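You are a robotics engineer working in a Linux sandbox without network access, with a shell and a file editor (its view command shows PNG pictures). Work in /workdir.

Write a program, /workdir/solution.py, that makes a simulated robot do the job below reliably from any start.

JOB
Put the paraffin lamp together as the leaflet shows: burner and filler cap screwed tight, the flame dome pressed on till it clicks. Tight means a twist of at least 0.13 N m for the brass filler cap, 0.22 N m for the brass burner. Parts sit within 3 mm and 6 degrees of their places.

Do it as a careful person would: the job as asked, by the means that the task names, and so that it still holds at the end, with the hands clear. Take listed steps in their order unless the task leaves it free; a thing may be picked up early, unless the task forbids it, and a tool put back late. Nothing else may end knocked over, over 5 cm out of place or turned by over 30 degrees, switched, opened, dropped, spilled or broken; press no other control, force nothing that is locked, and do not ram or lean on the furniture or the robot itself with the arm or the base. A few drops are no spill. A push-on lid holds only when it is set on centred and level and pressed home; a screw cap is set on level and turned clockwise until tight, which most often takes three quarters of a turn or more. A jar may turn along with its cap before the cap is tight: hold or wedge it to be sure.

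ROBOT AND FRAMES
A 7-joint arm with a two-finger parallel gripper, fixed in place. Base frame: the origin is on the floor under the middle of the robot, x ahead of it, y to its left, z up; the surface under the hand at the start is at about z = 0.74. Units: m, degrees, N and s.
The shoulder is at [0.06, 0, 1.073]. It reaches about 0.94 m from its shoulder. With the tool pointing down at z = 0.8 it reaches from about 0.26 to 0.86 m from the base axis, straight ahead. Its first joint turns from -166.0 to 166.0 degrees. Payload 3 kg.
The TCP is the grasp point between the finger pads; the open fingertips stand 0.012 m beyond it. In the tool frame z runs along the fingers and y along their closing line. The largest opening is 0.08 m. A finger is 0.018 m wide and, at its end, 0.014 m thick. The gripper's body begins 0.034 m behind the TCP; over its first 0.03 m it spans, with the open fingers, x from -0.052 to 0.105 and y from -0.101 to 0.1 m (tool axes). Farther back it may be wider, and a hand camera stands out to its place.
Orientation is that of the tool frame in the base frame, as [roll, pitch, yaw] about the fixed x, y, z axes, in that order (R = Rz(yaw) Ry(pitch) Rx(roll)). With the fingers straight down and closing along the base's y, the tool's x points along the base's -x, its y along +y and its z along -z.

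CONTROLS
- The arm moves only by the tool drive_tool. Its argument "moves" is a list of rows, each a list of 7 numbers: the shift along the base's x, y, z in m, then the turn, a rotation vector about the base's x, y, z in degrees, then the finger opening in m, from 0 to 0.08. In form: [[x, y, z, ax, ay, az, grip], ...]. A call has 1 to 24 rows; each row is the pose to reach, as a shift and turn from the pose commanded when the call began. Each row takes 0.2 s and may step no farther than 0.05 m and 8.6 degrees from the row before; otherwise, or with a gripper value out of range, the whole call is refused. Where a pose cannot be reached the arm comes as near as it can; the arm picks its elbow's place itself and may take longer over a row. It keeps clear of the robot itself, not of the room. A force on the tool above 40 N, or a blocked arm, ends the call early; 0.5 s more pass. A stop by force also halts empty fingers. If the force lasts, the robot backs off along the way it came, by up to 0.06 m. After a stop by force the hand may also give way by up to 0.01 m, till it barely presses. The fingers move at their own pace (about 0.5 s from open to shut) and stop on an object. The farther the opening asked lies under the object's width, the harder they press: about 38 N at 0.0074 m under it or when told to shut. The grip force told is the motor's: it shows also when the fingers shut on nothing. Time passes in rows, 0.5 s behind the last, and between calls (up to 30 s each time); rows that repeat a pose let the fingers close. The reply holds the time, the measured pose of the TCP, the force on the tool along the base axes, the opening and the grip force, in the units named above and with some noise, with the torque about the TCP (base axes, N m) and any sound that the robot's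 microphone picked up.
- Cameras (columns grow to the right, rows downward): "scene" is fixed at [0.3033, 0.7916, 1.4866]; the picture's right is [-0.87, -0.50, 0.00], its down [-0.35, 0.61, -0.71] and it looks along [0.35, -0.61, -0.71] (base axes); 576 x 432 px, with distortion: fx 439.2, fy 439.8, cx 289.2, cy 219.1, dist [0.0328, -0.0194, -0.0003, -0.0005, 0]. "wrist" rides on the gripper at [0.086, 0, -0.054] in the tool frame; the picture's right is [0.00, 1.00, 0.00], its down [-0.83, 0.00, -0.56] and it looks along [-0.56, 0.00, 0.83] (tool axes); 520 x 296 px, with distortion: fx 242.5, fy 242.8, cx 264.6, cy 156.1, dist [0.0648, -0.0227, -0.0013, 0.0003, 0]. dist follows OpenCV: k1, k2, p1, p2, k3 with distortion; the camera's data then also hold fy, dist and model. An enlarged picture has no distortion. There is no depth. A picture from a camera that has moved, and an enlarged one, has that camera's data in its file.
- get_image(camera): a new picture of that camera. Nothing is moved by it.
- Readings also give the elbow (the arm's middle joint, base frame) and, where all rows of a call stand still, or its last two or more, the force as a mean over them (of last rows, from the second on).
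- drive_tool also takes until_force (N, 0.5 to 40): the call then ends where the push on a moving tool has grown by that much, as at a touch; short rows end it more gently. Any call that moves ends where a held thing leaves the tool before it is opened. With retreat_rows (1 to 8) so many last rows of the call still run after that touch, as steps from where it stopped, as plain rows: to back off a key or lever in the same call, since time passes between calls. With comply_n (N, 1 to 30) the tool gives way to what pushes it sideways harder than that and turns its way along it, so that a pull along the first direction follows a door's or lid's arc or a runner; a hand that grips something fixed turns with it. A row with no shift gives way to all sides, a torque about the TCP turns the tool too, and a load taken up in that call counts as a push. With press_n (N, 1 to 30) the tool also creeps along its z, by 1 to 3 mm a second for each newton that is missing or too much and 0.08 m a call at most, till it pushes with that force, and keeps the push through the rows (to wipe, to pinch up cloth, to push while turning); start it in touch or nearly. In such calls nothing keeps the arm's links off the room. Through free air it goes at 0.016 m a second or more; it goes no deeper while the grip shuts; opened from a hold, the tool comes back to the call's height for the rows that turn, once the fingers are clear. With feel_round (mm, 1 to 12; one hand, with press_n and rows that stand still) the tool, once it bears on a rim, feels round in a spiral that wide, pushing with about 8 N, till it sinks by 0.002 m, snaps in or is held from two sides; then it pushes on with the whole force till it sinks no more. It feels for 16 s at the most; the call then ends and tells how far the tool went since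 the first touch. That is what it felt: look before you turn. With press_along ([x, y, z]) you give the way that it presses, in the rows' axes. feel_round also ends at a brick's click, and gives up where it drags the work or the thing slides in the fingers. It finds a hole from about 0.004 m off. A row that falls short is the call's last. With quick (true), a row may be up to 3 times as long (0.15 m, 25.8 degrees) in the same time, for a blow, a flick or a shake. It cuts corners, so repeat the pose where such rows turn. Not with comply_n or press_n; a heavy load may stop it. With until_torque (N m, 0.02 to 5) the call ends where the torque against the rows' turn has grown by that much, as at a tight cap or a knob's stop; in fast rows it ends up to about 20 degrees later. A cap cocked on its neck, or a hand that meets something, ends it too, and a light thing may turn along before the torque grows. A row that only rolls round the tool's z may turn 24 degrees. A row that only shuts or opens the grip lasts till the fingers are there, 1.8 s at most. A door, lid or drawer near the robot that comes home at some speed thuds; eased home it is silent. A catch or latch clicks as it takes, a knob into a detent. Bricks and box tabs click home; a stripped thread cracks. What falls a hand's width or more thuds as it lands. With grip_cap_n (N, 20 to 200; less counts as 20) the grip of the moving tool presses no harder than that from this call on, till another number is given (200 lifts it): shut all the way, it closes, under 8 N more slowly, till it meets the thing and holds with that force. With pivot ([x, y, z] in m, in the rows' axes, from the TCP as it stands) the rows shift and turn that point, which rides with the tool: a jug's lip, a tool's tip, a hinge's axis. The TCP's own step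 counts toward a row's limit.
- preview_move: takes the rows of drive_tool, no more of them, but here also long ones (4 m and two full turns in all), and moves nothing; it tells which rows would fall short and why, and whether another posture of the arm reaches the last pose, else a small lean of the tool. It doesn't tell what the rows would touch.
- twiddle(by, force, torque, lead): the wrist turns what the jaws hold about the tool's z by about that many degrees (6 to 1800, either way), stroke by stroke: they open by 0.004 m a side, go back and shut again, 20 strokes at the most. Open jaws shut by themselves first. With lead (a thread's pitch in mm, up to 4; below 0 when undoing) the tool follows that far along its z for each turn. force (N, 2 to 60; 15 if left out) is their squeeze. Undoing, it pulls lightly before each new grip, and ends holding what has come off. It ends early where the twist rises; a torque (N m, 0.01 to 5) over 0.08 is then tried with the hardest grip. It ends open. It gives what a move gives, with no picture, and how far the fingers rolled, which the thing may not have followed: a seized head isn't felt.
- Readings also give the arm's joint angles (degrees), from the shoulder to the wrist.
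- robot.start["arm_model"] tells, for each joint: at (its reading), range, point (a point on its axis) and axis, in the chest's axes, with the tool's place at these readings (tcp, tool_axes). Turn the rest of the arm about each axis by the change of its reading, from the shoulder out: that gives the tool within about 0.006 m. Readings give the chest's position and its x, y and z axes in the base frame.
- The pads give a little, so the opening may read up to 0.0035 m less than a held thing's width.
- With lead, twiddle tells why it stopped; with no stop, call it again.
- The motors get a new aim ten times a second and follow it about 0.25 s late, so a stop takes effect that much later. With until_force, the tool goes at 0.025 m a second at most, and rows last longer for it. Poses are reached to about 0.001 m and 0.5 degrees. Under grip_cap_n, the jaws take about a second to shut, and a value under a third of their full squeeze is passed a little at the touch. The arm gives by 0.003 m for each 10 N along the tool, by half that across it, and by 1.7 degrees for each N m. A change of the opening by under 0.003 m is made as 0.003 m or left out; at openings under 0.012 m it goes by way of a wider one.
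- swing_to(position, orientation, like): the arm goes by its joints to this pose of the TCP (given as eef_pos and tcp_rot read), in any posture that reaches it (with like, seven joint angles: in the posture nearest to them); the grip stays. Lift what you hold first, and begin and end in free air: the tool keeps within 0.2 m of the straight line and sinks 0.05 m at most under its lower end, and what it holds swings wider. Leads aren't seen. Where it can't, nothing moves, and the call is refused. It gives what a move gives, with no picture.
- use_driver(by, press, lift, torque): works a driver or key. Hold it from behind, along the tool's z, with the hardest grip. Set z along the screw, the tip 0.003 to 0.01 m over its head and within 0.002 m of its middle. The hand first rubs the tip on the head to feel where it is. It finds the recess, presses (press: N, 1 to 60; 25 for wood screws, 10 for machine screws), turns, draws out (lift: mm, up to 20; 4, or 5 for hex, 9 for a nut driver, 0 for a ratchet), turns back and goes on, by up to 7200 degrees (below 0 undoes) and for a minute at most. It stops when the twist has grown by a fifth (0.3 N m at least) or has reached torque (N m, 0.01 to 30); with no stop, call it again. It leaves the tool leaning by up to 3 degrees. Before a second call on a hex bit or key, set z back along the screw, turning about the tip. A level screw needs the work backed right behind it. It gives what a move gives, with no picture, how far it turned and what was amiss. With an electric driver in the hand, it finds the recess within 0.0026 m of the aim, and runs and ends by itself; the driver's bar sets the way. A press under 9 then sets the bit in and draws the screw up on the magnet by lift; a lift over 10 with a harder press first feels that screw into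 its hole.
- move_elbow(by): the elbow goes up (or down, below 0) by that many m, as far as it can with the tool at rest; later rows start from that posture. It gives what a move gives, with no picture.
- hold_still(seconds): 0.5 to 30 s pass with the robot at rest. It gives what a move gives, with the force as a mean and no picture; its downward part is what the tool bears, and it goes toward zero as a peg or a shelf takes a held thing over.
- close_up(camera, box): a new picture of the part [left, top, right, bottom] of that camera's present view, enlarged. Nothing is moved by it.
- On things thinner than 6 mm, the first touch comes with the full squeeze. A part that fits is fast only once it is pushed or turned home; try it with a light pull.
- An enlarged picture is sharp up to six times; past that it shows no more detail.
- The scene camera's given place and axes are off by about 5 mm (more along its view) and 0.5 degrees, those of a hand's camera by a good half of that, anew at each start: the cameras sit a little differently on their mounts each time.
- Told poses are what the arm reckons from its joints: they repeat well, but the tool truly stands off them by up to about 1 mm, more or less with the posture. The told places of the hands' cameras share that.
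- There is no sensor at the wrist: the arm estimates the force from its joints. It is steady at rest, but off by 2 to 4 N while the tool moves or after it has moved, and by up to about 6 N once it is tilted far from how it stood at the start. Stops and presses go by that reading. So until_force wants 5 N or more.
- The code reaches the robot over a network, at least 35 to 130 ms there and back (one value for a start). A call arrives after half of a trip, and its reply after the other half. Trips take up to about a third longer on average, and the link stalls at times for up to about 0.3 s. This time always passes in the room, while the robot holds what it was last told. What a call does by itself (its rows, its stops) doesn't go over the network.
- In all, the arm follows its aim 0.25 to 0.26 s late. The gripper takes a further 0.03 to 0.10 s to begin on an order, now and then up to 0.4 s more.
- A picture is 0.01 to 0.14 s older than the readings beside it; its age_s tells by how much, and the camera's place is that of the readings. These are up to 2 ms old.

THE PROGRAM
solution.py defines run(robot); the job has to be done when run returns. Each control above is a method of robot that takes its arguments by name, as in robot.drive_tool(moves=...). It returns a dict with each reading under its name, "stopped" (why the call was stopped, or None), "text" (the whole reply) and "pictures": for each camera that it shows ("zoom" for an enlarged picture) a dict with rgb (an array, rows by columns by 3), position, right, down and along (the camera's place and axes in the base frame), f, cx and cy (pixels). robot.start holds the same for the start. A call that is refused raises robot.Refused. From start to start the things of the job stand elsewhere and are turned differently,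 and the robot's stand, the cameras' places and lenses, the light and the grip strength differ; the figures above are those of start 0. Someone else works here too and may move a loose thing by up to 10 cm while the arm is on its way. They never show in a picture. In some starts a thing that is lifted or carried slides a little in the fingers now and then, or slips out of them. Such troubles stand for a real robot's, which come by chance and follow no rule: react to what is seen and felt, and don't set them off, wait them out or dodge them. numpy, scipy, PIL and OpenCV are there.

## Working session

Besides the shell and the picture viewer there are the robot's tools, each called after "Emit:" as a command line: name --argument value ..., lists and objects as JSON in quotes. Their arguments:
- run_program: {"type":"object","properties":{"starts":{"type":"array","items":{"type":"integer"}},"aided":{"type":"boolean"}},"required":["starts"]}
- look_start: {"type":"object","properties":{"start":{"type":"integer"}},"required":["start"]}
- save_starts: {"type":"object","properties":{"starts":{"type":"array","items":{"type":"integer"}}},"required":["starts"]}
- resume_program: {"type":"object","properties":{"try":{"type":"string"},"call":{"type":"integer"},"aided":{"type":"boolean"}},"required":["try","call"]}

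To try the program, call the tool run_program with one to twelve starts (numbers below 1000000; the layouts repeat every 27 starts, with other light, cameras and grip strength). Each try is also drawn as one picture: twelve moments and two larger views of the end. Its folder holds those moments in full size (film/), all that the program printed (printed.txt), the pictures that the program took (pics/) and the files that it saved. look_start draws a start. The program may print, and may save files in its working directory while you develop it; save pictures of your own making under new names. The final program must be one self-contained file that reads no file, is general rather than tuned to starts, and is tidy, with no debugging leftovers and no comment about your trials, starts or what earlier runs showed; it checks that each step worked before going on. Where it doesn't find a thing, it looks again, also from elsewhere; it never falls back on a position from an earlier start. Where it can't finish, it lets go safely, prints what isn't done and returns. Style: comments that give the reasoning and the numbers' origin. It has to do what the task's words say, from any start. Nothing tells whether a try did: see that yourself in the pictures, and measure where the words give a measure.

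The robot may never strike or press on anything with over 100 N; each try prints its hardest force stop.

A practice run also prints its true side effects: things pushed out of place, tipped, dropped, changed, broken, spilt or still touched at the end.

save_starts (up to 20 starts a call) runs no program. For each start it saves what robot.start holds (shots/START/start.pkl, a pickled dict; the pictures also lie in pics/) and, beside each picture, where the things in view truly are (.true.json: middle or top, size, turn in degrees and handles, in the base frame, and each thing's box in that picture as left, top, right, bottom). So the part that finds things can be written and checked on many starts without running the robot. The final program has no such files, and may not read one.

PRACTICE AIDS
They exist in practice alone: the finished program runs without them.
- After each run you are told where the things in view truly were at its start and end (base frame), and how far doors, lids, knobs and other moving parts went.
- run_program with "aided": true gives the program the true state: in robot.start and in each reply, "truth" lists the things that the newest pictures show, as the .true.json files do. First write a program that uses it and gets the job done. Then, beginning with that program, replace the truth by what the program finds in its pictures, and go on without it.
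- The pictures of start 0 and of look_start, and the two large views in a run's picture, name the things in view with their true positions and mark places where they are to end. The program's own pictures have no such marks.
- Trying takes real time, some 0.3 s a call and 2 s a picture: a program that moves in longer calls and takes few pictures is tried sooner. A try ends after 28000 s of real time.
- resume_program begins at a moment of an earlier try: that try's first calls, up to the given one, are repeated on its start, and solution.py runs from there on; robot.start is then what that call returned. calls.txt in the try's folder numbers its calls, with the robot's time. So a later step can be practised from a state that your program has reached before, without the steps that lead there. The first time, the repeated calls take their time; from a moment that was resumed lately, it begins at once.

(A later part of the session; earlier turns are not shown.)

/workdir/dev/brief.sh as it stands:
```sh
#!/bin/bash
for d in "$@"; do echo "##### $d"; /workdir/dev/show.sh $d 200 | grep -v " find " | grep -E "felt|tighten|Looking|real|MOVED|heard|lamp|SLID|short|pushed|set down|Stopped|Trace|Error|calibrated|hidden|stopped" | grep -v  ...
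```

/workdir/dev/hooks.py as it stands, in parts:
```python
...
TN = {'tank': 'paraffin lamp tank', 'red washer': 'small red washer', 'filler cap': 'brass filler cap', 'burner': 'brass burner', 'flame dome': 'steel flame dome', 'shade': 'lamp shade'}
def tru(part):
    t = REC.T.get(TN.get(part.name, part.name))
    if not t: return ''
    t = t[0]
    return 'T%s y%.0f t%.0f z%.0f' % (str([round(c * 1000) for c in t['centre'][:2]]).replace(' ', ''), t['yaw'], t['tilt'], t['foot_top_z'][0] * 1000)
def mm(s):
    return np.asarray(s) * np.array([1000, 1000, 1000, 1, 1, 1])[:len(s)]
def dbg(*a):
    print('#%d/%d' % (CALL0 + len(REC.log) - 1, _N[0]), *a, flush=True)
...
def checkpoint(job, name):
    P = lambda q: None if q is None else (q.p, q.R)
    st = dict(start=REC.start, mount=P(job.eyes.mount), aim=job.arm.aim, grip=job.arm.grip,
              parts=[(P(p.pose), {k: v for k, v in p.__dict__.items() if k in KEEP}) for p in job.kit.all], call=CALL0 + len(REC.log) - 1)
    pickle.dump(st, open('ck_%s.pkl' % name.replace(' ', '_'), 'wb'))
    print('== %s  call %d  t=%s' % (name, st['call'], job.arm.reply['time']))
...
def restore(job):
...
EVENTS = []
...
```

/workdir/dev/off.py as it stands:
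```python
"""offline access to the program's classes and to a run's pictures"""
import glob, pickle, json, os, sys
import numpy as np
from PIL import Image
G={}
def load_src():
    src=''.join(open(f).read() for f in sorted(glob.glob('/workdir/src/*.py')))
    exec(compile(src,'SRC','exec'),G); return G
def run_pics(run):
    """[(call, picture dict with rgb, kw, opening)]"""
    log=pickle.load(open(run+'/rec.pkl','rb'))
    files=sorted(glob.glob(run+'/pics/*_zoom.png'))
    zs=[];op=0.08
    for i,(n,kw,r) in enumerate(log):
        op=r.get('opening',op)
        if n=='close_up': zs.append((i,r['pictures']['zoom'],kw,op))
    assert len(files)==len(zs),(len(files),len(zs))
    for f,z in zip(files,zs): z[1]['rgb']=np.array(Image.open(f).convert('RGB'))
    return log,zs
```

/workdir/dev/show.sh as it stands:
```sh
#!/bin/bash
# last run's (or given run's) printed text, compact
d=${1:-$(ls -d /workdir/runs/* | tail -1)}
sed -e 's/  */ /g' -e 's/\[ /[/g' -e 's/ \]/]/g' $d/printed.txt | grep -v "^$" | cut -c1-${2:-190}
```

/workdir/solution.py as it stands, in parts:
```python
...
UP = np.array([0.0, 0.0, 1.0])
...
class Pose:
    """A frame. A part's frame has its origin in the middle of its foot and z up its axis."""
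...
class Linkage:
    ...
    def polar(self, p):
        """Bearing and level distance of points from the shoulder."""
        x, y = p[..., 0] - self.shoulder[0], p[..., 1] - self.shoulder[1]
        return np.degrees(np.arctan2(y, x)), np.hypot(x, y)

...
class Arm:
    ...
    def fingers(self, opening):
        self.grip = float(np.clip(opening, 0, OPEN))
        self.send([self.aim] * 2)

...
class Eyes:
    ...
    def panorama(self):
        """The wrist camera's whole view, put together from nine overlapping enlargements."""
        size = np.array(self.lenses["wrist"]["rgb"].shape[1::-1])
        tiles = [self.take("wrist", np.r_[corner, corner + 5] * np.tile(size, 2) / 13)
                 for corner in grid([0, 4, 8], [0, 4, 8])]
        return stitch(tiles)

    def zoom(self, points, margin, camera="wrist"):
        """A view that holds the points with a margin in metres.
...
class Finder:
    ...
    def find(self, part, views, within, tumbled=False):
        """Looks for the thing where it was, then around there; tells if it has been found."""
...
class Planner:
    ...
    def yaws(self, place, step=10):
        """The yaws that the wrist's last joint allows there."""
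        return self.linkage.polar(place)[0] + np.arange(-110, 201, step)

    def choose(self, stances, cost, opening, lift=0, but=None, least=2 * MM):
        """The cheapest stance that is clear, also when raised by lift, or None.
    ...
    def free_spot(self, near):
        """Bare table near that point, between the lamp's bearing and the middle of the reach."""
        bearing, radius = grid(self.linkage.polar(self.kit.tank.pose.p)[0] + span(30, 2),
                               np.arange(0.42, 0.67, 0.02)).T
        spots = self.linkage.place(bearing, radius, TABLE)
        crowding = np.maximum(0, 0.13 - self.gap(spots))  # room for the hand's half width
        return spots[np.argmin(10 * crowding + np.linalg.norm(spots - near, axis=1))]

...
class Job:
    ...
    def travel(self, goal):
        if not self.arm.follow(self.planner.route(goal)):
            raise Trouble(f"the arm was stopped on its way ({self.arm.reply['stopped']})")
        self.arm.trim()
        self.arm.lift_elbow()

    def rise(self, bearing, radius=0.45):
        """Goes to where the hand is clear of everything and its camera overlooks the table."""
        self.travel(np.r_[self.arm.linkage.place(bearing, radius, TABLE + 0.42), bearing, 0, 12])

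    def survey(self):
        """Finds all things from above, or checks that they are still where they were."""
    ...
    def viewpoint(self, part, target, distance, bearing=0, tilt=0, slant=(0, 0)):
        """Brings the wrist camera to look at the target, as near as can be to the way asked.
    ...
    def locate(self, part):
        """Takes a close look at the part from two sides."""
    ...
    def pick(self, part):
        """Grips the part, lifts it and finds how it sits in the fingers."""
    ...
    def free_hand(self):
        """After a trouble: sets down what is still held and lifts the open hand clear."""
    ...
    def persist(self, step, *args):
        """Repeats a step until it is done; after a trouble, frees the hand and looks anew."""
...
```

```bash
cd /workdir; for s in 9 11; do echo "#### $s"; dev/show.sh runs/029_start$s 170 | sed 's/; the commanded pose is now the measured one//' | grep -vE "stroke|measure|held|in hand| find (tank|leaflet|shade|glass|chimney|cork|washer|burner|flame|wick )" | sed -n '/== red/,$p' | head -75; done
```

```text
#### 9
== red washer call 72 t=73.0
#78/4 study red washer 0.93 [526.1 -85.7 739.2] moved [0.4 -0.1 -0.8] tilt 0.2 T[526,-85] y-57 t0 z740
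#78/4 grasp red washer [526.1 -85.7 751.6 -40.4 -0. 0.]
#84/5 touch True [0.2 0.3 0.6 0.2 0.3 -0.1]
#88/6 gripped 26.200000000000003 0.2 [-0.9 -0.5 0.7 -0.2 -0.2 0.1]
 #95 drive_tool t=106.1 p=[0.4111, 0.3272, 0.8526] F=[0.3, -0.7, 0.5] o=0.0462 g=0.1 | heard: thud
#97/8 DROPPED red washer [411.6 326.8 852.8 -37.1 0. 50.] T[299,412] y160 t180 z740
Looking again: dropped on purpose.
#133/8 filler [697.4 93.3 819.5] [242.6 10.]
#134/8 find filler cap 0.77 (array([598.6, -138.6, 740.2]), 0) T[599,-139] y112 t0 z740
#134/8 find red washer 0.77 (array([299. , 410.1, 745.9]), 21) T[299,412] y160 t180 z740
#142/22 study red washer 0.68 [299.6 411.5 739.2] moved [0.7 1.4 -6.7] tilt 0.2 T[299,412] y160 t180 z740
#142/22 grasp red washer [299.6 411.5 751.6 129.8 0. 0.]
#148/23 touch True [0.3 0.2 0.4 0. 0. 0.]
#152/24 gripped 26.4 1.3 [0. -0.1 0.4 0. 0. 0.]
#160/27 SLID
#164/29 over [0.3 -0.1 0.1 -0. -0. -0.1] T[699,94] y88 t180 z838 
#165/29 down [-0.4 0.1 0.2 -0. -0.1 -0.2] [1.7, -1.8, 6.1] T[698,94] y91 t180 z820
#174/33 study red washer 0.91 [697.4 93.1 819.4] moved [-0.7 0.3 -0.1] tilt 0.7 T[698,94] y91 t180 z820
== filler cap call 174 t=198.5
#180/37 study filler cap 0.74 [598.3 -139.5 739.7] moved [-0.3 -0.9 -0.5] tilt 1.0 T[599,-139] y112 t0 z740
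#180/37 grasp filler cap [598.3 -139.5 754.7 55.5 0. 0.]
#189/39 gripped 24.400000000000002 19.6 [0. 0.2 -0.4 0.1 -0.1 0.2]
#198/41 DROPPED filler cap [595.6 -163.6 814.8 53. 0. 70.] T[616,-132] y179 t180 z740
Looking again: dropped on purpose.
#234/41 filler [697.7 93.5 819.5] [211.6 11.9]
#235/41 find filler cap 0.85 (array([613.5, -131.8, 758.]), 136) T[616,-132] y179 t180 z740
#241/55 study filler cap 0.64 [615.4 -133.6 740.2] moved [1.9 -1.9 -19.5] tilt 3.8 T[616,-132] y179 t180 z740
#241/55 grasp filler cap [615.4 -133.6 755.2 -43.5 -0. 0.]
Looking again: the filler cap is not where it was.
#285/57 filler [697.6 93.3 819.5] [212.5 21.7]
#286/57 find filler cap 0.76 (array([615.8, -132.4, 740.3]), 0) T[616,-132] y179 t180 z740
#293/71 study filler cap 0.60 [615.5 -133.7 740.5] moved [-0.2 -1.3 0.3] tilt 4.3 T[616,-132] y179 t180 z740
#293/71 grasp filler cap [615. -132.9 756.2 123.1 0. 0.]
#303/73 gripped 24.5 20.1 [-0.4 -0. -0.2 -0. -0.1 -0.1]
#308/74 set down filler cap [594.3 -161.2 755.1 113. -0.9 1.2]
#320/88 study filler cap 0.63 [594.2 -162.3 740.2] moved [-1.1 1.7 -0.4] tilt 3.7 T[595,-161] y169 t180 z740
#320/88 grasp filler cap [594.2 -162.3 755.2 -76.9 -0. 0.]
#329/90 gripped 24.400000000000002 20.3 [-0.1 0. 0. -0.1 0. 0.]
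#337/93 SLID
#341/95 over [-0.2 -0.2 0.3 0.1 -0.1 0.2] T[698,94] y-64 t176 z836 
#342/95 short [0.2 0.1 10.7 0.2 -0.1 0.2] [0.6, 0.3, 1.0] T[698,94] y-64 t180 z834
#344/96 SLID
 #345 drive_tool t=385.9 p=[0.698, 0.0893, 0.8476] F=[5.4, 1.0, 7.7] o=0.0242 g=19.6 | the tool went since the first touch: [-0.0004, -0.0038, -0.0004]
Looking again: the filler cap did not go down.
#347/97 SLID
#348/97 set down filler cap [595.4 -163.8 753.4 53. -0.2 -7.]
#390/97 filler [697.5 93.4 819.5] [203.6 10.2]
#391/97 find filler cap 0.78 (array([594.8, -162.1, 741.7]), 0) T[596,-162] y-58 t180 z740
#397/111 study filler cap 0.64 [595.9 -163.5 740.5] moved [1.1 -1.3 -1.2] tilt 4.1 T[596,-162] y-58 t180 z740
#397/111 grasp filler cap [595.3 -162.8 756. -49.5 -0. 0.]
#406/113 gripped 24.2 20.1 [0.1 -0.3 0.5 -0. 0.1 -0.1]
#411/114 set down filler cap [596.5 -164.4 755.6 -37. -0.9 1.8]
#423/128 study filler cap 0.66 [596.6 -165.2 740.3] moved [0.8 -1.5 -0.8] tilt 4.5 T[597,-164] y-46 t180 z740
#423/128 grasp filler cap [596.1 -164.4 755.9 124.4 0. 0.]
#432/130 gripped 24.2 19.8 [-0.3 -0.3 0.4 -0.2 0. -0.1]
#437/131 set down filler cap [594.3 -160.9 755. 113. 0.1 0.9]
#450/145 study filler cap 0.67 [592.9 -163. 740.4] moved [-2.8 0.9 -0.9] tilt 4.5 T[594,-162] y-56 t180 z740
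#450/145 grasp filler cap [592.5 -162.1 756.1 115.1 0. 0.]
#460/147 gripped 24.2 20.4 [0.1 -0.3 0.1 -0.1 0. 0.]
#465/148 set down filler cap [594.6 -161.6 755.3 113. 0.1 1.3]
#477/162 study filler cap 0.64 [594.1 -163.2 740.4] moved [-1.4 1. -0.4] tilt 4.2 T[595,-162] y-57 t180 z740
#477/162 grasp filler cap [593.6 -162.5 756. -52.4 -0. 0.]
#486/164 gripped 24.5 20.0 [0.2 -0.3 -0. -0. 0.1 0.2]
#491/165 SLID
#491/165 set down filler cap [595.5 -163.9 755.3 -67. -0.3 -3.]
#503/179 study filler cap 0.66 [595.5 -165.2 740.2] moved [-0.1 -1.1 -0.5] tilt 3.8 T[596,-164] y-72 t180 z740
#503/179 grasp filler cap [595.5 -165.2 755.2 82.9 0. 0.]
#513/181 gripped 24.5 20.0 [0.2 0.3 -0.1 0.1 0.1 0.]
Looking again: the filler cap slipped out of the fingers.
#556/183 filler [697.3 93.3 819.5] [185.2 15.4]
#557/183 find filler cap 0.71 (array([693.3, 145.7, 834.5]), 171) T[609,-78] y-14 t90 z739
#563/197 study filler cap 0.59 [694.5 145.7 834.2] moved [1.2 -0. -0.4] tilt 173.7 T[609,-78] y-14 t90 z739
#563/197 grasp filler cap [691.7 146.4 832. -17.1 -0. -24.]
#573/199 gripped 25.4 25.3 [0.5 0.6 3.8 0.4 -0. -0.1]
#### 11
== red washer call 74 t=70.1
#80/4 study red washer 0.95 [702.5 -2.3 739.3] moved [1.6 0.4 -0.7] tilt 0.1 T[703,-2] y18 t0 z740
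#80/4 grasp red washer [702.5 -2.3 751.7 39.8 0. 0.]
#86/5 touch True [0. -0.2 0.6 0.2 -0. 0.1]
#90/6 gripped 26.200000000000003 0.7 [0.1 0.9 0.8 -0.3 0. 0.1]
#99/8 DROPPED red washer [691.6 -103.4 853.4 30.7 0. 50.] T[565,-179] y-131 t180 z740
Looking again: dropped on purpose.
#136/8 filler [755.6 78.1 819.5] [247.9 30.3]
#137/8 find filler cap 0.86 (array([527.7, -177.5, 740.5]), 0) T[529,-178] y102 t0 z740
#137/8 find red washer 0.95 (array([561.3, -178.6, 745.7]), 5) T[565,-179] y-131 t180 z740
#144/22 study red washer 0.90 [565. -179.7 739.1] moved [3.7 -1.1 -6.6] tilt 0.3 T[565,-179] y-131 t180 z740
#144/22 grasp red washer [565. -179.7 751.5 160.4 0. 0.]
#151/23 touch True [0.4 -0.2 0.5 -0.1 -0. 0.]
#155/24 gripped 26.0 0.6 [-0.6 -0.2 0.3 -0.1 -0. 0.1]
#167/29 over [-0.3 0.1 0. 0. 0.2 -0.1] T[756,79] y126 t180 z838 
#168/29 down [0.2 0.3 -0.2 0. 0.2 -0.1] [0.7, 1.3, 2.0] T[756,79] y128 t180 z820
#177/33 study red washer 0.94 [756.2 78.4 819.4] moved [-0.6 0.3 -0.1] tilt 0.1 T[756,79] y127 t180 z820
== filler cap call 177 t=205.1
#183/37 study filler cap 0.83 [529.4 -178.1 739.2] moved [1.6 -0.6 -1.3] tilt 0.3 T[529,-178] y102 t0 z740
#183/37 grasp filler cap [529.4 -178.1 754.2 79.2 0. 0.]
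#192/39 gripped 24.400000000000002 24.4 [0.5 -0.2 0. -0.2 0.1 0.1]
#202/41 DROPPED filler cap [691.6 -103. 815.4 120.7 0. 70.] T[675,-74] y-80 t180 z740
Looking again: dropped on purpose.
#240/41 filler [755.7 77.8 819.5] [206.5 29.1]
#241/41 find filler cap 0.87 (array([672.6, -74.7, 756.3]), 178) T[675,-74] y-80 t180 z740
#247/55 study filler cap 0.66 [674.6 -74.3 754.9] moved [2.1 0.4 -1.5] tilt 178.1 T[675,-74] y-80 t180 z740
#247/55 grasp filler cap [673.4 -75. 753.2 33.1 0. -19.]
#256/57 gripped 24.400000000000002 23.5 [-0. 0. 1.2 0. -0. 0.2]
#261/58 SLID
#261/58 set down filler cap [696.2 -100.3 762.2 30.7 0. 45.]
#273/72 study filler cap 0.62 [673.4 -108.7 754.8] moved [-24.7 -9. -1.] tilt 174.8 T[674,-108] y-94 t180 z740
#273/72 grasp filler cap [675.7 -108.9 752.5 169.9 0. -19.]
#283/74 gripped 24.400000000000002 25.4 [0.8 -0. 2.3 0.1 0. 0.3]
Looking again: the filler cap slipped out of the fingers.
#324/74 filler [755.4 76.9 819.5] [205.9 25.5]
#325/74 find filler cap 0.72 (array([658.3, -109.1, 780.5]), 178) T[674,-109] y-91 t180 z740
#331/88 study filler cap 0.67 [674. -109.3 754.7] moved [15.7 -0.2 -25.8] tilt 177.9 T[674,-109] y-91 t180 z740
#331/88 grasp filler cap [672.7 -108.7 752.9 -40.1 -0. -19.]
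 #332 MOVED brass filler cap [0.674, -0.109, 0.748] t180 -> [0.695, -0.059, 0.748] t180, tcp [0.6724, -0.1081, 0.81] t=372.2
Looking again: the filler cap is not where it was.
#371/89 filler [755.6 78.2 819.5] [206.8 27.7]
#372/89 find filler cap 0.87 (array([692.5, -58.8, 756.]), 177) T[695,-59] y-86 t180 z740
#378/103 study filler cap 0.62 [694.9 -59.2 754.8] moved [2.4 -0.4 -1.7] tilt 179.3 T[695,-59] y-86 t180 z740
#378/103 grasp filler cap [693.9 -58.9 753.3 -5.3 -0. -19.]
#387/105 gripped 24.2 24.7 [0.1 0.4 1.8 0.2 0. 0.2]
#392/106 SLID
#392/106 set down filler cap [696.6 -99.8 761.4 30.7 0. 45.]
#404/120 study filler cap 0.70 [679.4 -114.1 755.4] moved [-18.4 -15. -1.1] tilt 177.9 T[680,-114] y-40 t180 z740
#404/120 grasp filler cap [679.3 -115.3 753.6 109.5 0. -19.]
#415/122 gripped 24.400000000000002 24.9 [-0.3 -0.2 1.9 -0.1 -0.1 -0.]
#420/123 set down filler cap [688.3 -98.5 761.9 120.7 0. 45.]
#433/137 study filler cap 0.70 [701.4 -118.7 755.1] moved [13.2 -22.2 -0.9] tilt 178.7 T[702,-118] y-25 t180 z740
#433/137 grasp filler cap [700.8 -117.9 753.5 -70.5 -0. -19.]
#441/139 gripped 24.0 21.7 [0.1 0.6 1.9 0.1 0. 0.]
#445/140 set down filler cap [695.1 -108.4 761.2 -59.3 0. 45.]
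#457/154 study filler cap 0.68 [687. -94.8 754.8] moved [-8.7 14.5 -1.9] tilt 177.8 T[687,-94] y-14 t180 z740
#457/154 grasp filler cap [687.5 -94.9 753.1 141.4 0. -19.]
#470/156 gripped 24.400000000000002 24.1 [-0.5 -1. 1.7 -0.4 0. 0.]
#475/157 set down filler cap [686.1 -100.6 761.4 150.7 0. 45.]
#490/171 study filler cap 0.66 [709.4 -111.4 755.4] moved [24.2 -11.9 -0.3] tilt 178.7 T[710,-111] y11 t180 z740
#490/171 grasp filler cap [708.2 -111.4 753.8 -9.8 -0. -19.]
#500/173 gripped 24.2 25.2 [0.1 0.1 1.7 0.3 0. 0.1]
Looking again: the filler cap slipped out of the fingers.
#538/173 filler [755.5 78.2 819.5] [205. 26.4]
#539/173 find filler cap 0.87 (array([706.9, -108.1, 757.8]), 118) T[711,-108] y10 t180 z740
#545/187 study filler cap 0.71 [710.3 -108.2 755.1] moved [3.4 -0.2 -3.1] tilt 177.6 T[711,-108] y10 t180 z740
#545/187 grasp filler cap [708.8 -108.9 753.3 20.5 0. -19.]
#554/189 gripped 24.2 22.6 [-0.2 -0. 1.8 0.3 0. -0.2]
#559/190 set down filler cap [696.2 -100. 762.4 30.7 0. 45.]
#571/204 study filler cap 0.62 [682. -109.1 755.1] moved [-16.2 -9.7 -1.] tilt 179.7 T[682,-109] y22 t180 z740
#571/204 grasp filler cap [681.2 -108.5 753.7 -40. -0. -19.]
Looking again: the filler cap is not where it was.
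#619/206 filler [755.5 78.1 819.5] [207.8 25.4]
#620/206 find filler cap 0.86 (array([680.3, -109.2, 754.9]), 180) T[682,-109] y22 t180 z740
#626/220 study filler cap 0.66 [681.8 -109.2 755.5] moved [1.6 -0. -0.6] tilt 177.8 T[682,-109] y22 t180 z740
```

```bash
cd /workdir; cat dev/ev.py; cat dev/mont.py; ls runs/029_start8/pics | head -5; ls runs/029_start8/pics | wc -l; du -sh runs; df -h /workdir | tail -1; dev/show.sh runs/029_start9 170 | tail -22 | cut -c1-170
```

```text
"""rebuilds a Job offline from a recorded event"""
import sys; sys.path.insert(0,'/workdir/dev')
from off import *
G=load_src(); globals().update(G)
np.set_printoptions(suppress=True,precision=1,linewidth=200)
def mm(s): return np.asarray(s) * np.array([1000, 1000, 1000, 1, 1, 1])[:len(s)]
G['dbg']=lambda *a: print(*a); G['mm']=mm; G['tru']=lambda p:''
class Fake:
    class Refused(Exception): pass
    def __init__(s,start): s.start=start
def events(run): return pickle.load(open(run+'/events.pkl','rb'))
def job_at(start,e):
    j=Job(Fake(start)); P=lambda q: None if q is None else Pose(*q)
    j.eyes.mount=P(e['mount'])
    for p,(pose,d) in zip(j.kit.all,e['parts']): p.pose=P(pose); p.__dict__.update(d)
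    j.by={p.name:p for p in j.kit.all}
    j.arm.held=e['held'] and j.by[e['held']]; j.arm.in_hand=P(e['in_hand']); j.seen=P(e['seen'])
    j.arm.aim=j.arm.stance=e['aim']; j.arm.grip=j.arm.opening=e['grip']; j.arm.tool=tool_pose(e['aim'])
    return j
def views(run,start,e):
    log,zs=run_pics(run)
    R=Rotation.from_euler('xyz',start['tcp_rot'],degrees=True).as_matrix()
    told=Pose(start['eef_pos'],R).inverse()*Eyes.told(start['pictures']['wrist'])
    grey=np.median(start['pictures']['wrist']['rgb'],(0,1)); V={i:(p,op) for i,p,kw,op in zs}
    def get(i,mount=None):
        if isinstance(i,list): return stitch([get(k,mount) for k in i])
        p,op=V[i]; tool=Eyes.told(p)*told.inverse()
        return View(p,tool*Pose(*(mount or e['mount'])),grey,tool,op)
    return get
import sys, numpy as np
from PIL import Image, ImageDraw
def mont(files, cols, out, scale=1.0, labels=None):
    ims=[Image.open(f).convert('RGB') if isinstance(f,str) else Image.fromarray(f) for f in files]
    ims=[i.resize((int(i.width*scale),int(i.height*scale)),Image.LANCZOS) for i in ims]
    w=max(i.width for i in ims);h=max(i.height for i in ims)
    rows=(len(ims)+cols-1)//cols
    M=Image.new('RGB',(w*cols,h*rows))
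    for k,i in enumerate(ims):
        M.paste(i,((k%cols)*w,(k//cols)*h))
        lab = labels[k] if labels else (files[k] if isinstance(files[k],str) else str(k))
        ImageDraw.Draw(M).text(((k%cols)*w+3,(k//cols)*h+3),str(lab)[-40:],fill=(255,255,0))
    M.save(out)
if __name__=='__main__':
    mont(sys.argv[4:],int(sys.argv[2]),sys.argv[1],float(sys.argv[3]))
000_scene.json
000_scene.png
000_wrist.json
000_wrist.png
002_zoom.json
1382
2.6G	runs
/dev/vda        252G  4.5G   77G   6% /
#672/216 find leaflet 0.97 (array([968.1, 405.3, 869.3]), 58) 
#672/216 find shade 0.92 (array([838.9, -274.8, 738.6]), 0) T[839,-275] y-59 t0 z740
#672/216 find shade ring 0.78 (array([750.7, -36. , 737.8]), 0) T[751,-36] y-79 t0 z740
#672/216 find glass chimney 0.67 (array([569. , 420.7, 739.7]), 0) T[570,421] y-13 t0 z740
#672/216 find wick block 0.87 (array([579.4, 299.8, 739.4]), 0) T[580,300] y-90 t0 z740
#672/216 find chimney holder 0.80 (array([741.4, 421.2, 739.6]), 0) T[741,421] y68 t0 z740
#672/216 find cork washer 0.84 (array([491.3, 31. , 751.8]), 0) T[491,32] y-92 t0 z754
#672/216 find washer board 0.89 (array([488.7, 6.7, 744.4]), 0) T[490,7] y-92 t0 z740
#672/216 find burner 0.81 (array([655.2, 413.7, 739.3]), 0) T[655,413] y-169 t0 z740
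#672/216 find flame dome 0.80 (array([792.9, 323.2, 739.8]), 0) T[793,322] y-172 t0 z740
#672/216 find wick tube 0.81 (array([420.4, 185.4, 739.3]), 0) T[421,186] y18 t0 z740
#672/216 find filler cap 0.77 (array([589.1, -127.9, 740.]), 6) T[609,-78] y-14 t90 z739
#679/230 study filler cap 0.61 [588.6 -127.6 740.5] moved [-0.5 0.4 -0.8] tilt 4.6 T[609,-78] y-14 t90 z739
#679/230 grasp filler cap [588.1 -126.7 756.1 116.1 0. 0.]
#683/231 measure filler cap [588.8 -127.5 740.6] moved [0.2 0.2 0.] share 0.65 T[609,-78] y-14 t90 z739
#688/232 measure filler cap [588.9 -127.5 740.1] moved [0.4 -0.5 0.] share 0.74 T[609,-78] y-14 t90 z739
#689/232 gripped 24.1 20.3 [0.5 0.3 -0.3 -0. 0. -0.2]
#691/232 in hand [2.3 0.6 15.5] seen [0.5 -0.2 -0.4] [0.3 0.2 0.]
#694/233 held filler cap [-2.8 -0.1 1.5] [0.1 -1.3 0.] share 0.73 was 0.58 o 24.1 [588.7 -129.3] 770.4 T[609,-78] y-14 t90 z739
#694/233 set down filler cap [594.4 -162.3 755.5 112.9 -1.4 1.2]
Stopped: it went wrong too often. Not done: filler cap, wick tube, cork washer, burner, shade ring, chimney holder, flame dome, glass chimney, shade.
real 1042 s, cpu 251 s {'drive_tool': (185, 366), 'close_up': (465, 256), 'move_elbow': (5, 4), 'drive_tool/until_force': (46, 84), 'hold_still': (2, 3), 'drive_tool/pres
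```

```bash
cd /workdir; cat dev/off.py; cat > dev/collect.py <<'E'
# dev only: topples the parts and takes pictures of them
def _true(part):
    t = REC.T[TN.get(part.name, part.name)][0]
    return np.array(t['centre']), t['tilt']
def _collect(self):
    kit, arm = self.kit, self.arm
    restore(self)
    views = self.survey(); self.persist(self.calibrate)
    for view in views: view.camera = view.tool * self.eyes.mount
    for part in kit.order + [kit.block, kit.board]: self.finder.find(part, views, 0.2)
    rng = np.random.default_rng(int(abs(kit.tank.pose.p[1]) * 1e4))
    parts = [kit.cap, kit.wick, kit.burner, kit.holder, kit.dome, kit.chimney]
    for part in parts:
        for attempt in range(3):
            try:
                self.locate(part); self.pick(part)
                lean = 35 if part is kit.chimney else rng.choice([55, 65, 75, 85]) if part is not kit.holder else 85
                height = 0 if part is kit.chimney else rng.uniform(0.03, 0.07)
                spot = self.planner.free_spot(part.middle)
                st = np.array([np.r_[spot + UP * (height + h + arm.in_hand.p[2]), yaw, 0, lean] for yaw in self.planner.yaws(spot, 30) for h in (0, 0.02, 0.04, 0.06, 0.08)])
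                self.travel(self.planner.choose(st, st[:, 2] * 100 + rng.random(len(st)), 0.08))
                arm.held = None; arm.fingers(0.08); self.robot.hold_still(seconds=2)
                self.rise(arm.linkage.polar(spot)[0]); self.robot.get_image(camera='wrist')
                break
            except Trouble as t:
                print('trouble', t); self.free_hand(); self.survey()
        c, tilt = _true(part)
        dbg('DROPPED', part.name, lean, height, mm(spot), tru(part))
        part.pose = Pose(c - part.shape.middle); part.fell = True
    checkpoint(self, 'toppled')
    allviews = []
    for radius, offsets in ((0.45, (-30, 0, 30)), (0.58, (42, 14, -14, -42)), (0.36, (-60, -20, 20, 60))):
        for offset in offsets:
            self.rise(self.bearing + offset, radius); allviews.append(self.eyes.panorama()); self.robot.get_image(camera='wrist')
    DATA = dict(survey=[v.tag for v in allviews], close={})
    for part in parts:
        c, tilt = _true(part); part.pose = Pose(c - part.shape.middle)
    for part in parts:
        for middle in (20, 110):
            try:
                vs = []
                for side in (-1, 1):
                    self.viewpoint(part, part.middle, 0.17 + part.shape.reach, middle + 45 * side)
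                    vs.append(self.eyes.zoom(part.middle + part.shape.reach * np.r_[np.eye(3), -np.eye(3)] * 0.9, 0.025))
                DATA['close'].setdefault(part.name, []).append([v.tag for v in vs])
            except Trouble as t:
                print('trouble', t)
    P = lambda q: None if q is None else (q.p.copy(), q.R)
    EVENTS.append(dict(kind='data', data=DATA, mount=P(self.eyes.mount), held=None, in_hand=None, seen=None, aim=arm.aim, grip=arm.grip,
        parts=[(P(p.pose), dict(on_lamp=p.on_lamp, fell=p.fell, missed=[])) for p in kit.all], truth={n: t[0] for n, t in REC.T.items()}))
Job.assemble = _collect
E
cat src/*.py dev/hooks.py dev/collect.py > solution.py
```

```text
"""offline access to the program's classes and to a run's pictures"""
import glob, pickle, json, os, sys
import numpy as np
from PIL import Image
G={}
def load_src():
    src=''.join(open(f).read() for f in sorted(glob.glob('/workdir/src/*.py')))
    exec(compile(src,'SRC','exec'),G); return G
def run_pics(run):
    """[(call, picture dict with rgb, kw, opening)]"""
    log=pickle.load(open(run+'/rec.pkl','rb'))
    files=sorted(glob.glob(run+'/pics/*_zoom.png'))
    zs=[];op=0.08
    for i,(n,kw,r) in enumerate(log):
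        op=r.get('opening',op)
        if n=='close_up': zs.append((i,r['pictures']['zoom'],kw,op))
    assert len(files)==len(zs),(len(files),len(zs))
    for f,z in zip(files,zs): z[1]['rgb']=np.array(Image.open(f).convert('RGB'))
    return log,zs
```

Emit:
run_program --starts '[10,13,14,15,16,17]' --aided true

```text
start 10: the simulator could not run this start; take another

start 13: the simulator could not run this start; take another

start 14: the simulator could not run this start; take another

start 15: the simulator could not run this start; take another

start 16: the simulator could not run this start; take another

start 17: the simulator could not run this start; take another
```

```bash
cd /workdir; for d in runs/030_*; do echo $d; dev/show.sh $d 150 | grep -E "DROPPED|trouble|Trace|Error|real|Stopped|heard"; done
```

```text
runs/030_start10
trouble the filler cap slipped out of the fingers
#159/26 DROPPED filler cap 55 0.05741702045600794 [596.5 -220. 740.] T[589,-195] y145 t180 z740
#185/34 DROPPED wick tube 75 0.04144190503495911 [534.6 367. 740.] T[519,410] y29 t82 z731
trouble the burner slipped out of the fingers
runs/030_start13
#98/8 DROPPED filler cap 75 0.062131115864767855 [616.7 -60. 740.] T[594,-30] y-144 t180 z740
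#125/16 DROPPED wick tube 75 0.05514690596140911 [341.7 311.4 740.] T[358,289] y-152 t82 z733
#152/24 DROPPED burner 85 0.033215109587291215 [431.2 196.2 740.] T[436,176] y-156 t180 z740
#179/32 DROPPED chimney holder 85 0.06827483334809725 [455.2 503.3 740.] T[452,506] y-134 t85 z788
trouble the flame dome is not where it was
runs/030_start14
#104/8 DROPPED filler cap 55 0.06581311948581689 [629.4 -189.1 740.] T[581,-82] y129 t0 z740
trouble the wick tube is not where it was
runs/030_start15
#96/8 DROPPED filler cap 85 0.06597438395232044 [577.7 48.9 740.] T[615,12] y16 t180 z740
#122/16 DROPPED wick tube 85 0.03834424122227801 [523.5 469.9 740.] T[597,420] y141 t82 z735
#148/24 DROPPED burner 75 0.03914688622805339 [354.9 299. 740.] T[358,327] y-160 t180 z740
#176/32 DROPPED chimney holder 85 0.0474564548783451 [468.6 97.3 740.] T[454,132] y-168 t0 z740
#204/40 DROPPED flame dome 85 0.06978436241037479 [635.1 323.9 740.] T[624,370] y92 t180 z740
#230/58 DROPPED glass chimney 35 0 [467.3 412.9 740.] T[439,448] y-157 t95 z721
runs/030_start16
#99/8 DROPPED filler cap 75 0.04467643338959554 [459.8 -128.5 740.] T[491,-133] y109 t180 z740
 #120 drive_tool t=131.8 p=[0.4491, 0.2451, 0.8659] F=[-2.2, -3.9, -2.6] o=0.0795 g=0.0 | heard: thud
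#124/16 DROPPED wick tube 65 0.06739455554767787 [449.2 245. 740.] T[442,249] y-115 t82 z730
#153/24 DROPPED burner 55 0.059973272017202435 [578.7 408. 740.] T[580,409] y108 t90 z735
trouble the chimney holder slipped out of the fingers
runs/030_start17
trouble the filler cap is not where it was
#145/13 DROPPED filler cap 55 0.049064565352541355 [423. 211.2 740.] T[427,187] y109 t180 z740
#171/21 DROPPED wick tube 65 0.04949801729689689 [641.7 311.8 740.] T[641,316] y17 t82 z730
#196/29 DROPPED burner 55 0.06597550583577319 [533.9 298.3 740.] T[528,331] y18 t180 z740
#225/37 DROPPED chimney holder 85 0.05552574453623388 [693.8 184. 740.] T[696,217] y-51 t180 z740
#253/45 DROPPED flame dome 75 0.05826612763817482 [477.5 45.3 740.] T[460,-28] y34 t0 z740
#277/53 DROPPED glass chimney 35 0 [576.9 56.1 740.] T[612,67] y-71 t95 z724
```

```bash
cd /workdir; free -m; nproc; ps aux --sort=-rss | head -8 | cut -c1-200; for d in runs/030_*; do echo $d $(ls $d | tr '\n' ' ') $(ls $d/pics | wc -l); tail -c 300 $d/printed.txt | tail -2; tail -1 $d/calls.txt; stat -c %y $d/printed.txt; done; dmesg 2>/dev/null | tail -5
```

```text
               total        used        free      shared  buff/cache   available
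Mem:            3984         300        3750          13         116        3684
Swap:              0           0           0
2
USER       PID %CPU %MEM    VSZ   RSS TTY      STAT START   TIME COMMAND
root         1  0.2  0.3  65684 13836 ?        S<Ll 01:43   2:11 /process_api --firecracker-init --addr 0.0.0.0:2024 --max-ws-buffer-size 32768 --block-local-connections --log-vsock-port 5002 --contro
agent    10507  0.0  0.1   7112  4200 ?        R    16:36   0:00 ps aux --sort=-rss
agent      451  0.0  0.0   6208  3736 ?        Ss   01:43   0:00 bash /dev/fd/3
agent    10502  0.0  0.0   6208  3472 ?        S    16:36   0:00 bash /dev/fd/3
agent    10509  0.0  0.0   7696  3340 ?        S    16:36   0:00 cut -c1-200
agent    10508  0.0  0.0   7696  3172 ?        S    16:36   0:00 head -8
runs/030_start10 ov pics printed.txt solution.py 348
#240/41 find cork washer 0.84 (array([493.1, -93.9, 746.1]), 0) T[492,-94] y-75 t0 z754
#240/41 find washer board 0.90 (array([ 497.9, -119. ,  743.6]), 0) T[499,-118] y-75 t0 z740
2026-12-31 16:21:09.557623524 +0000
runs/030_start13 ov pics printed.txt solution.py 300
#226/37 find cork washer 0.81 (array([520. ,  54. , 751.2]), 0) T[520,53] y-75 t0 z754
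#226/37 find washer board 0.88 (array([526.3,  29.8, 742. ]), 0) T[527,29] y-75 t0 z740
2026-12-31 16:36:22.757656901 +0000
runs/030_start14 ov pics printed.txt solution.py 374
 end (1 is at the shoulder); short by 0.008 m and 0.0 degrees)
      #236 drive_tool t=159.3 p=[0.5204, -0.0292, 0.9112] F=[-1.2, 0.1, -0.7] o=0.0797 g=0.1 | out of reach, approached as far as the arm can: row 1 (row 1: joint 6, 7 at its end (1 is at the shoulder); short by 0.008 m and 0.0 degrees)
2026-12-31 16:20:31.589622137 +0000
runs/030_start15 ck_toppled.pkl ov pics printed.txt solution.py 482
#230/58 DROPPED glass chimney 35 0 [467.3 412.9 740. ] T[439,448] y-157 t95 z721
== toppled  call 230  t=278.9
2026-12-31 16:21:13.255897670 +0000
runs/030_start16 ov pics printed.txt solution.py 296
#212/32 find cork washer 0.81 (array([ 616.6, -102.1,  752.4]), 0) T[618,-101] y-75 t0 z754
#212/32 find washer board 0.87 (array([ 622.9, -125.7,  743.2]), 0) T[624,-125] y-75 t0 z740
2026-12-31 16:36:10.729656461 +0000
runs/030_start17 ck_toppled.pkl ov pics printed.txt solution.py 470
#277/53 DROPPED glass chimney 35 0 [576.9  56.1 740. ] T[612,67] y-71 t95 z724
== toppled  call 277  t=319.4
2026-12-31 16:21:31.029225360 +0000tail: cannot open 'runs/030_start10/calls.txt' for reading: No such file or directory
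tail: cannot open 'runs/030_start13/calls.txt' for reading: No such file or directory
tail: cannot open 'runs/030_start14/calls.txt' for reading: No such file or directory
tail: cannot open 'runs/030_start15/calls.txt' for reading: No such file or directory
tail: cannot open 'runs/030_start16/calls.txt' for reading: No such file or directory
tail: cannot open 'runs/030_start17/calls.txt' for reading: No such file or directory
```

```bash
cd /workdir; dev/show.sh runs/030_start14 260 | grep -v " find " | tail -32 | cut -c1-260
```

```text
 #82 drive_tool t=81.7 p=[0.4904, 0.0472, 0.8972] F=[-1.7, 0.8, -1.6] o=0.0799 g=0.1 | out of reach, approached as far as the arm can: row 1 (row 1: joint 6, 7 at its end (1 is at the shoulder); short by 0.008 m and 0.0 degrees)
#85/5 measure filler cap [580.3 -82.1 739.9] moved [-0.1 0.1 0.] share 0.84 T[581,-82] y129 t0 z740
 #86 drive_tool t=84.4 p=[0.5147, 0.0104, 0.8611] F=[-1.2, -1.5, -0.5] o=0.0386 g=0.1 | out of reach, approached as far as the arm can: row 6 (row 6: joint 6, 7 at its end (1 is at the shoulder); short by 0.014 m and 2.0 degrees)
 #87 drive_tool t=86.8 p=[0.5275, -0.0105, 0.8362] F=[-0.8, -0.4, -0.7] o=0.0386 g=0.0 | out of reach, approached as far as the arm can: row 9 (row 9: joint 6, 7 at its end (1 is at the shoulder); short by 0.005 m and 1.0 degrees)
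 #88 drive_tool t=88.5 p=[0.536, -0.0257, 0.8185] F=[-0.3, -1.1, -1.2] o=0.0386 g=0.1 | out of reach, approached as far as the arm can: row 6 (row 6: joint 6, 7 at its end (1 is at the shoulder); short by 0.005 m and 1.0 degrees)
#91/6 measure filler cap [580.3 -82.3 740.] moved [0.1 -0.2 -0.] share 0.84 T[581,-82] y129 t0 z740
#92/6 gripped 18.700000000000003 0.2 [-44.1 56.4 59.4 9.5 -0.9 -7.1]
#94/7 measure filler cap [580.4 -82.3 740.] moved [0.1 0. -0.] share 0.84 T[581,-82] y129 t0 z740
#94/7 in hand [-0.3 -69.4 76.1] seen [-0.5 -0.4 0.6] [0.2 -0.5 -0.]
 #95 drive_tool t=92.6 p=[0.5356, -0.0256, 0.8262] F=[-0.8, 0.6, -1.7] o=0.0187 g=0.0 | out of reach, approached as far as the arm can: row 3 (row 3: joint 6, 7 at its end (1 is at the shoulder); short by 0.009 m and 0.0 degrees)
#97/8 held filler cap [1.7 -0.2 12.] [0.1 -1.3 0.] share 0.89 was 0.29 o 18.7 [580.3 -81.4] 752.2 T[581,-82] y129 t0 z740
#97/8 SLID
 #98 drive_tool t=93.6 p=[0.535, -0.0268, 0.826] F=[-3.7, -0.4, -2.5] o=0.0187 g=0.1 | out of reach, approached as far as the arm can: row 1 (row 1: joint 6, 7 at its end (1 is at the shoulder); short by 0.006 m and 2.0 degrees)
 #102 drive_tool t=99.3 p=[0.534, -0.0273, 0.8357] F=[-0.4, -0.6, -3.1] o=0.0797 g=0.0 | out of reach, approached as far as the arm can: row 2 (row 2: joint 6, 7 at its end (1 is at the shoulder); short by 0.026 m and 1.0 degrees)
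#104/8 DROPPED filler cap 55 0.06581311948581689 [629.4 -189.1 740.] T[581,-82] y129 t0 z740
 #105 drive_tool t=101.5 p=[0.532, -0.0272, 0.8469] F=[-0.6, 0.1, -2.4] o=0.0797 g=0.1 | out of reach, approached as far as the arm can: row 2 (row 2: joint 6, 7 at its end (1 is at the shoulder); short by 0.026 m and 1.0 degrees)
 #109 drive_tool t=103.5 p=[0.5309, -0.0274, 0.8528] F=[0.3, -1.2, -1.1] o=0.0797 g=0.0 | out of reach, approached as far as the arm can: row 1 (row 1: joint 6, 7 at its end (1 is at the shoulder); short by 0.007 m and 0.0 degrees)
#112/22 study wick tube 0.00 [691.8 263. 730.4] moved [10.9 35.7 -9.6] tilt 87.2 T[680,229] y11 t0 z740
trouble the wick tube is not where it was
 #114 drive_tool t=108.5 p=[0.5299, -0.0277, 0.8631] F=[0.1, -0.4, -0.8] o=0.0797 g=0.2 | out of reach, approached as far as the arm can: row 3 (row 3: joint 6, 7 at its end (1 is at the shoulder); short by 0.014 m and 1.0 degrees)
 #116 drive_tool t=110.2 p=[0.5286, -0.0277, 0.8682] F=[-1.6, 0.0, -0.8] o=0.0797 g=0.0 | out of reach, approached as far as the arm can: row 1 (row 1: joint 6, 7 at its end (1 is at the shoulder); short by 0.007 m and 0.0 degrees)
 #128 drive_tool t=112.4 p=[0.5286, -0.0266, 0.8705] F=[-0.6, 1.0, -1.5] o=0.0797 g=0.1 | out of reach, approached as far as the arm can: row 1 (row 1: joint 6, 7 at its end (1 is at the shoulder); short by 0.01 m and 1.0 degrees)
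 #140 drive_tool t=114.6 p=[0.5274, -0.0274, 0.8759] F=[0.1, -0.8, -1.5] o=0.0797 g=0.1 | out of reach, approached as far as the arm can: row 1 (row 1: joint 6, 7 at its end (1 is at the shoulder); short by 0.008 m and 0.0 degrees)
#151/22 filler [510.4 64.2 819.4] [18.4 10.4]
 #153 drive_tool t=125.5 p=[0.5262, -0.027, 0.8815] F=[-2.1, 1.1, -1.5] o=0.0797 g=0.0 | out of reach, approached as far as the arm can: row 1 (row 1: joint 6, 7 at its end (1 is at the shoulder); short by 0.008 m and 0.0 degrees)
 #165 drive_tool t=127.8 p=[0.5263, -0.0279, 0.8833] F=[0.4, -0.9, -1.1] o=0.0797 g=0.1 | out of reach, approached as far as the arm can: row 1 (row 1: joint 6, 7 at its end (1 is at the shoulder); short by 0.01 m and 2.0 degrees)
 #177 drive_tool t=129.9 p=[0.5259, -0.0277, 0.8876] F=[-0.4, -1.3, -2.8] o=0.0797 g=0.0 | out of reach, approached as far as the arm can: row 1 (row 1: joint 6, 7 at its end (1 is at the shoulder); short by 0.007 m and 0.0 degrees)
 #189 drive_tool t=132.1 p=[0.5247, -0.0284, 0.8936] F=[-1.1, -1.8, -2.2] o=0.0797 g=0.0 | out of reach, approached as far as the arm can: row 1 (row 1: joint 6, 7 at its end (1 is at the shoulder); short by 0.008 m and 0.0 degrees)
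 #200 drive_tool t=152.8 p=[0.5235, -0.0285, 0.8983] F=[0.2, -2.2, -2.3] o=0.0797 g=0.1 | out of reach, approached as far as the arm can: row 1 (row 1: joint 6, 7 at its end (1 is at the shoulder); short by 0.008 m and 0.0 degrees)
 #212 drive_tool t=155.0 p=[0.5216, -0.0298, 0.9004] F=[-0.1, -0.6, -3.0] o=0.0797 g=0.2 | out of reach, approached as far as the arm can: row 1 (row 1: joint 6, 7 at its end (1 is at the shoulder); short by 0.007 m and 1.0 degrees)
 #224 drive_tool t=157.1 p=[0.5206, -0.0298, 0.9052] F=[-1.2, -1.2, -1.0] o=0.0797 g=0.2 | out of reach, approached as far as the arm can: row 1 (row 1: joint 6, 7 at its end (1 is at the shoulder); short by 0.008 m and 0.0 degrees)
 #236 drive_tool t=159.3 p=[0.5204, -0.0292, 0.9112] F=[-1.2, 0.1, -0.7] o=0.0797 g=0.1 | out of reach, approached as far as the arm can: row 1 (row 1: joint 6, 7 at its end (1 is at the shoulder); short by 0.008 m and 0.0 degrees)
```

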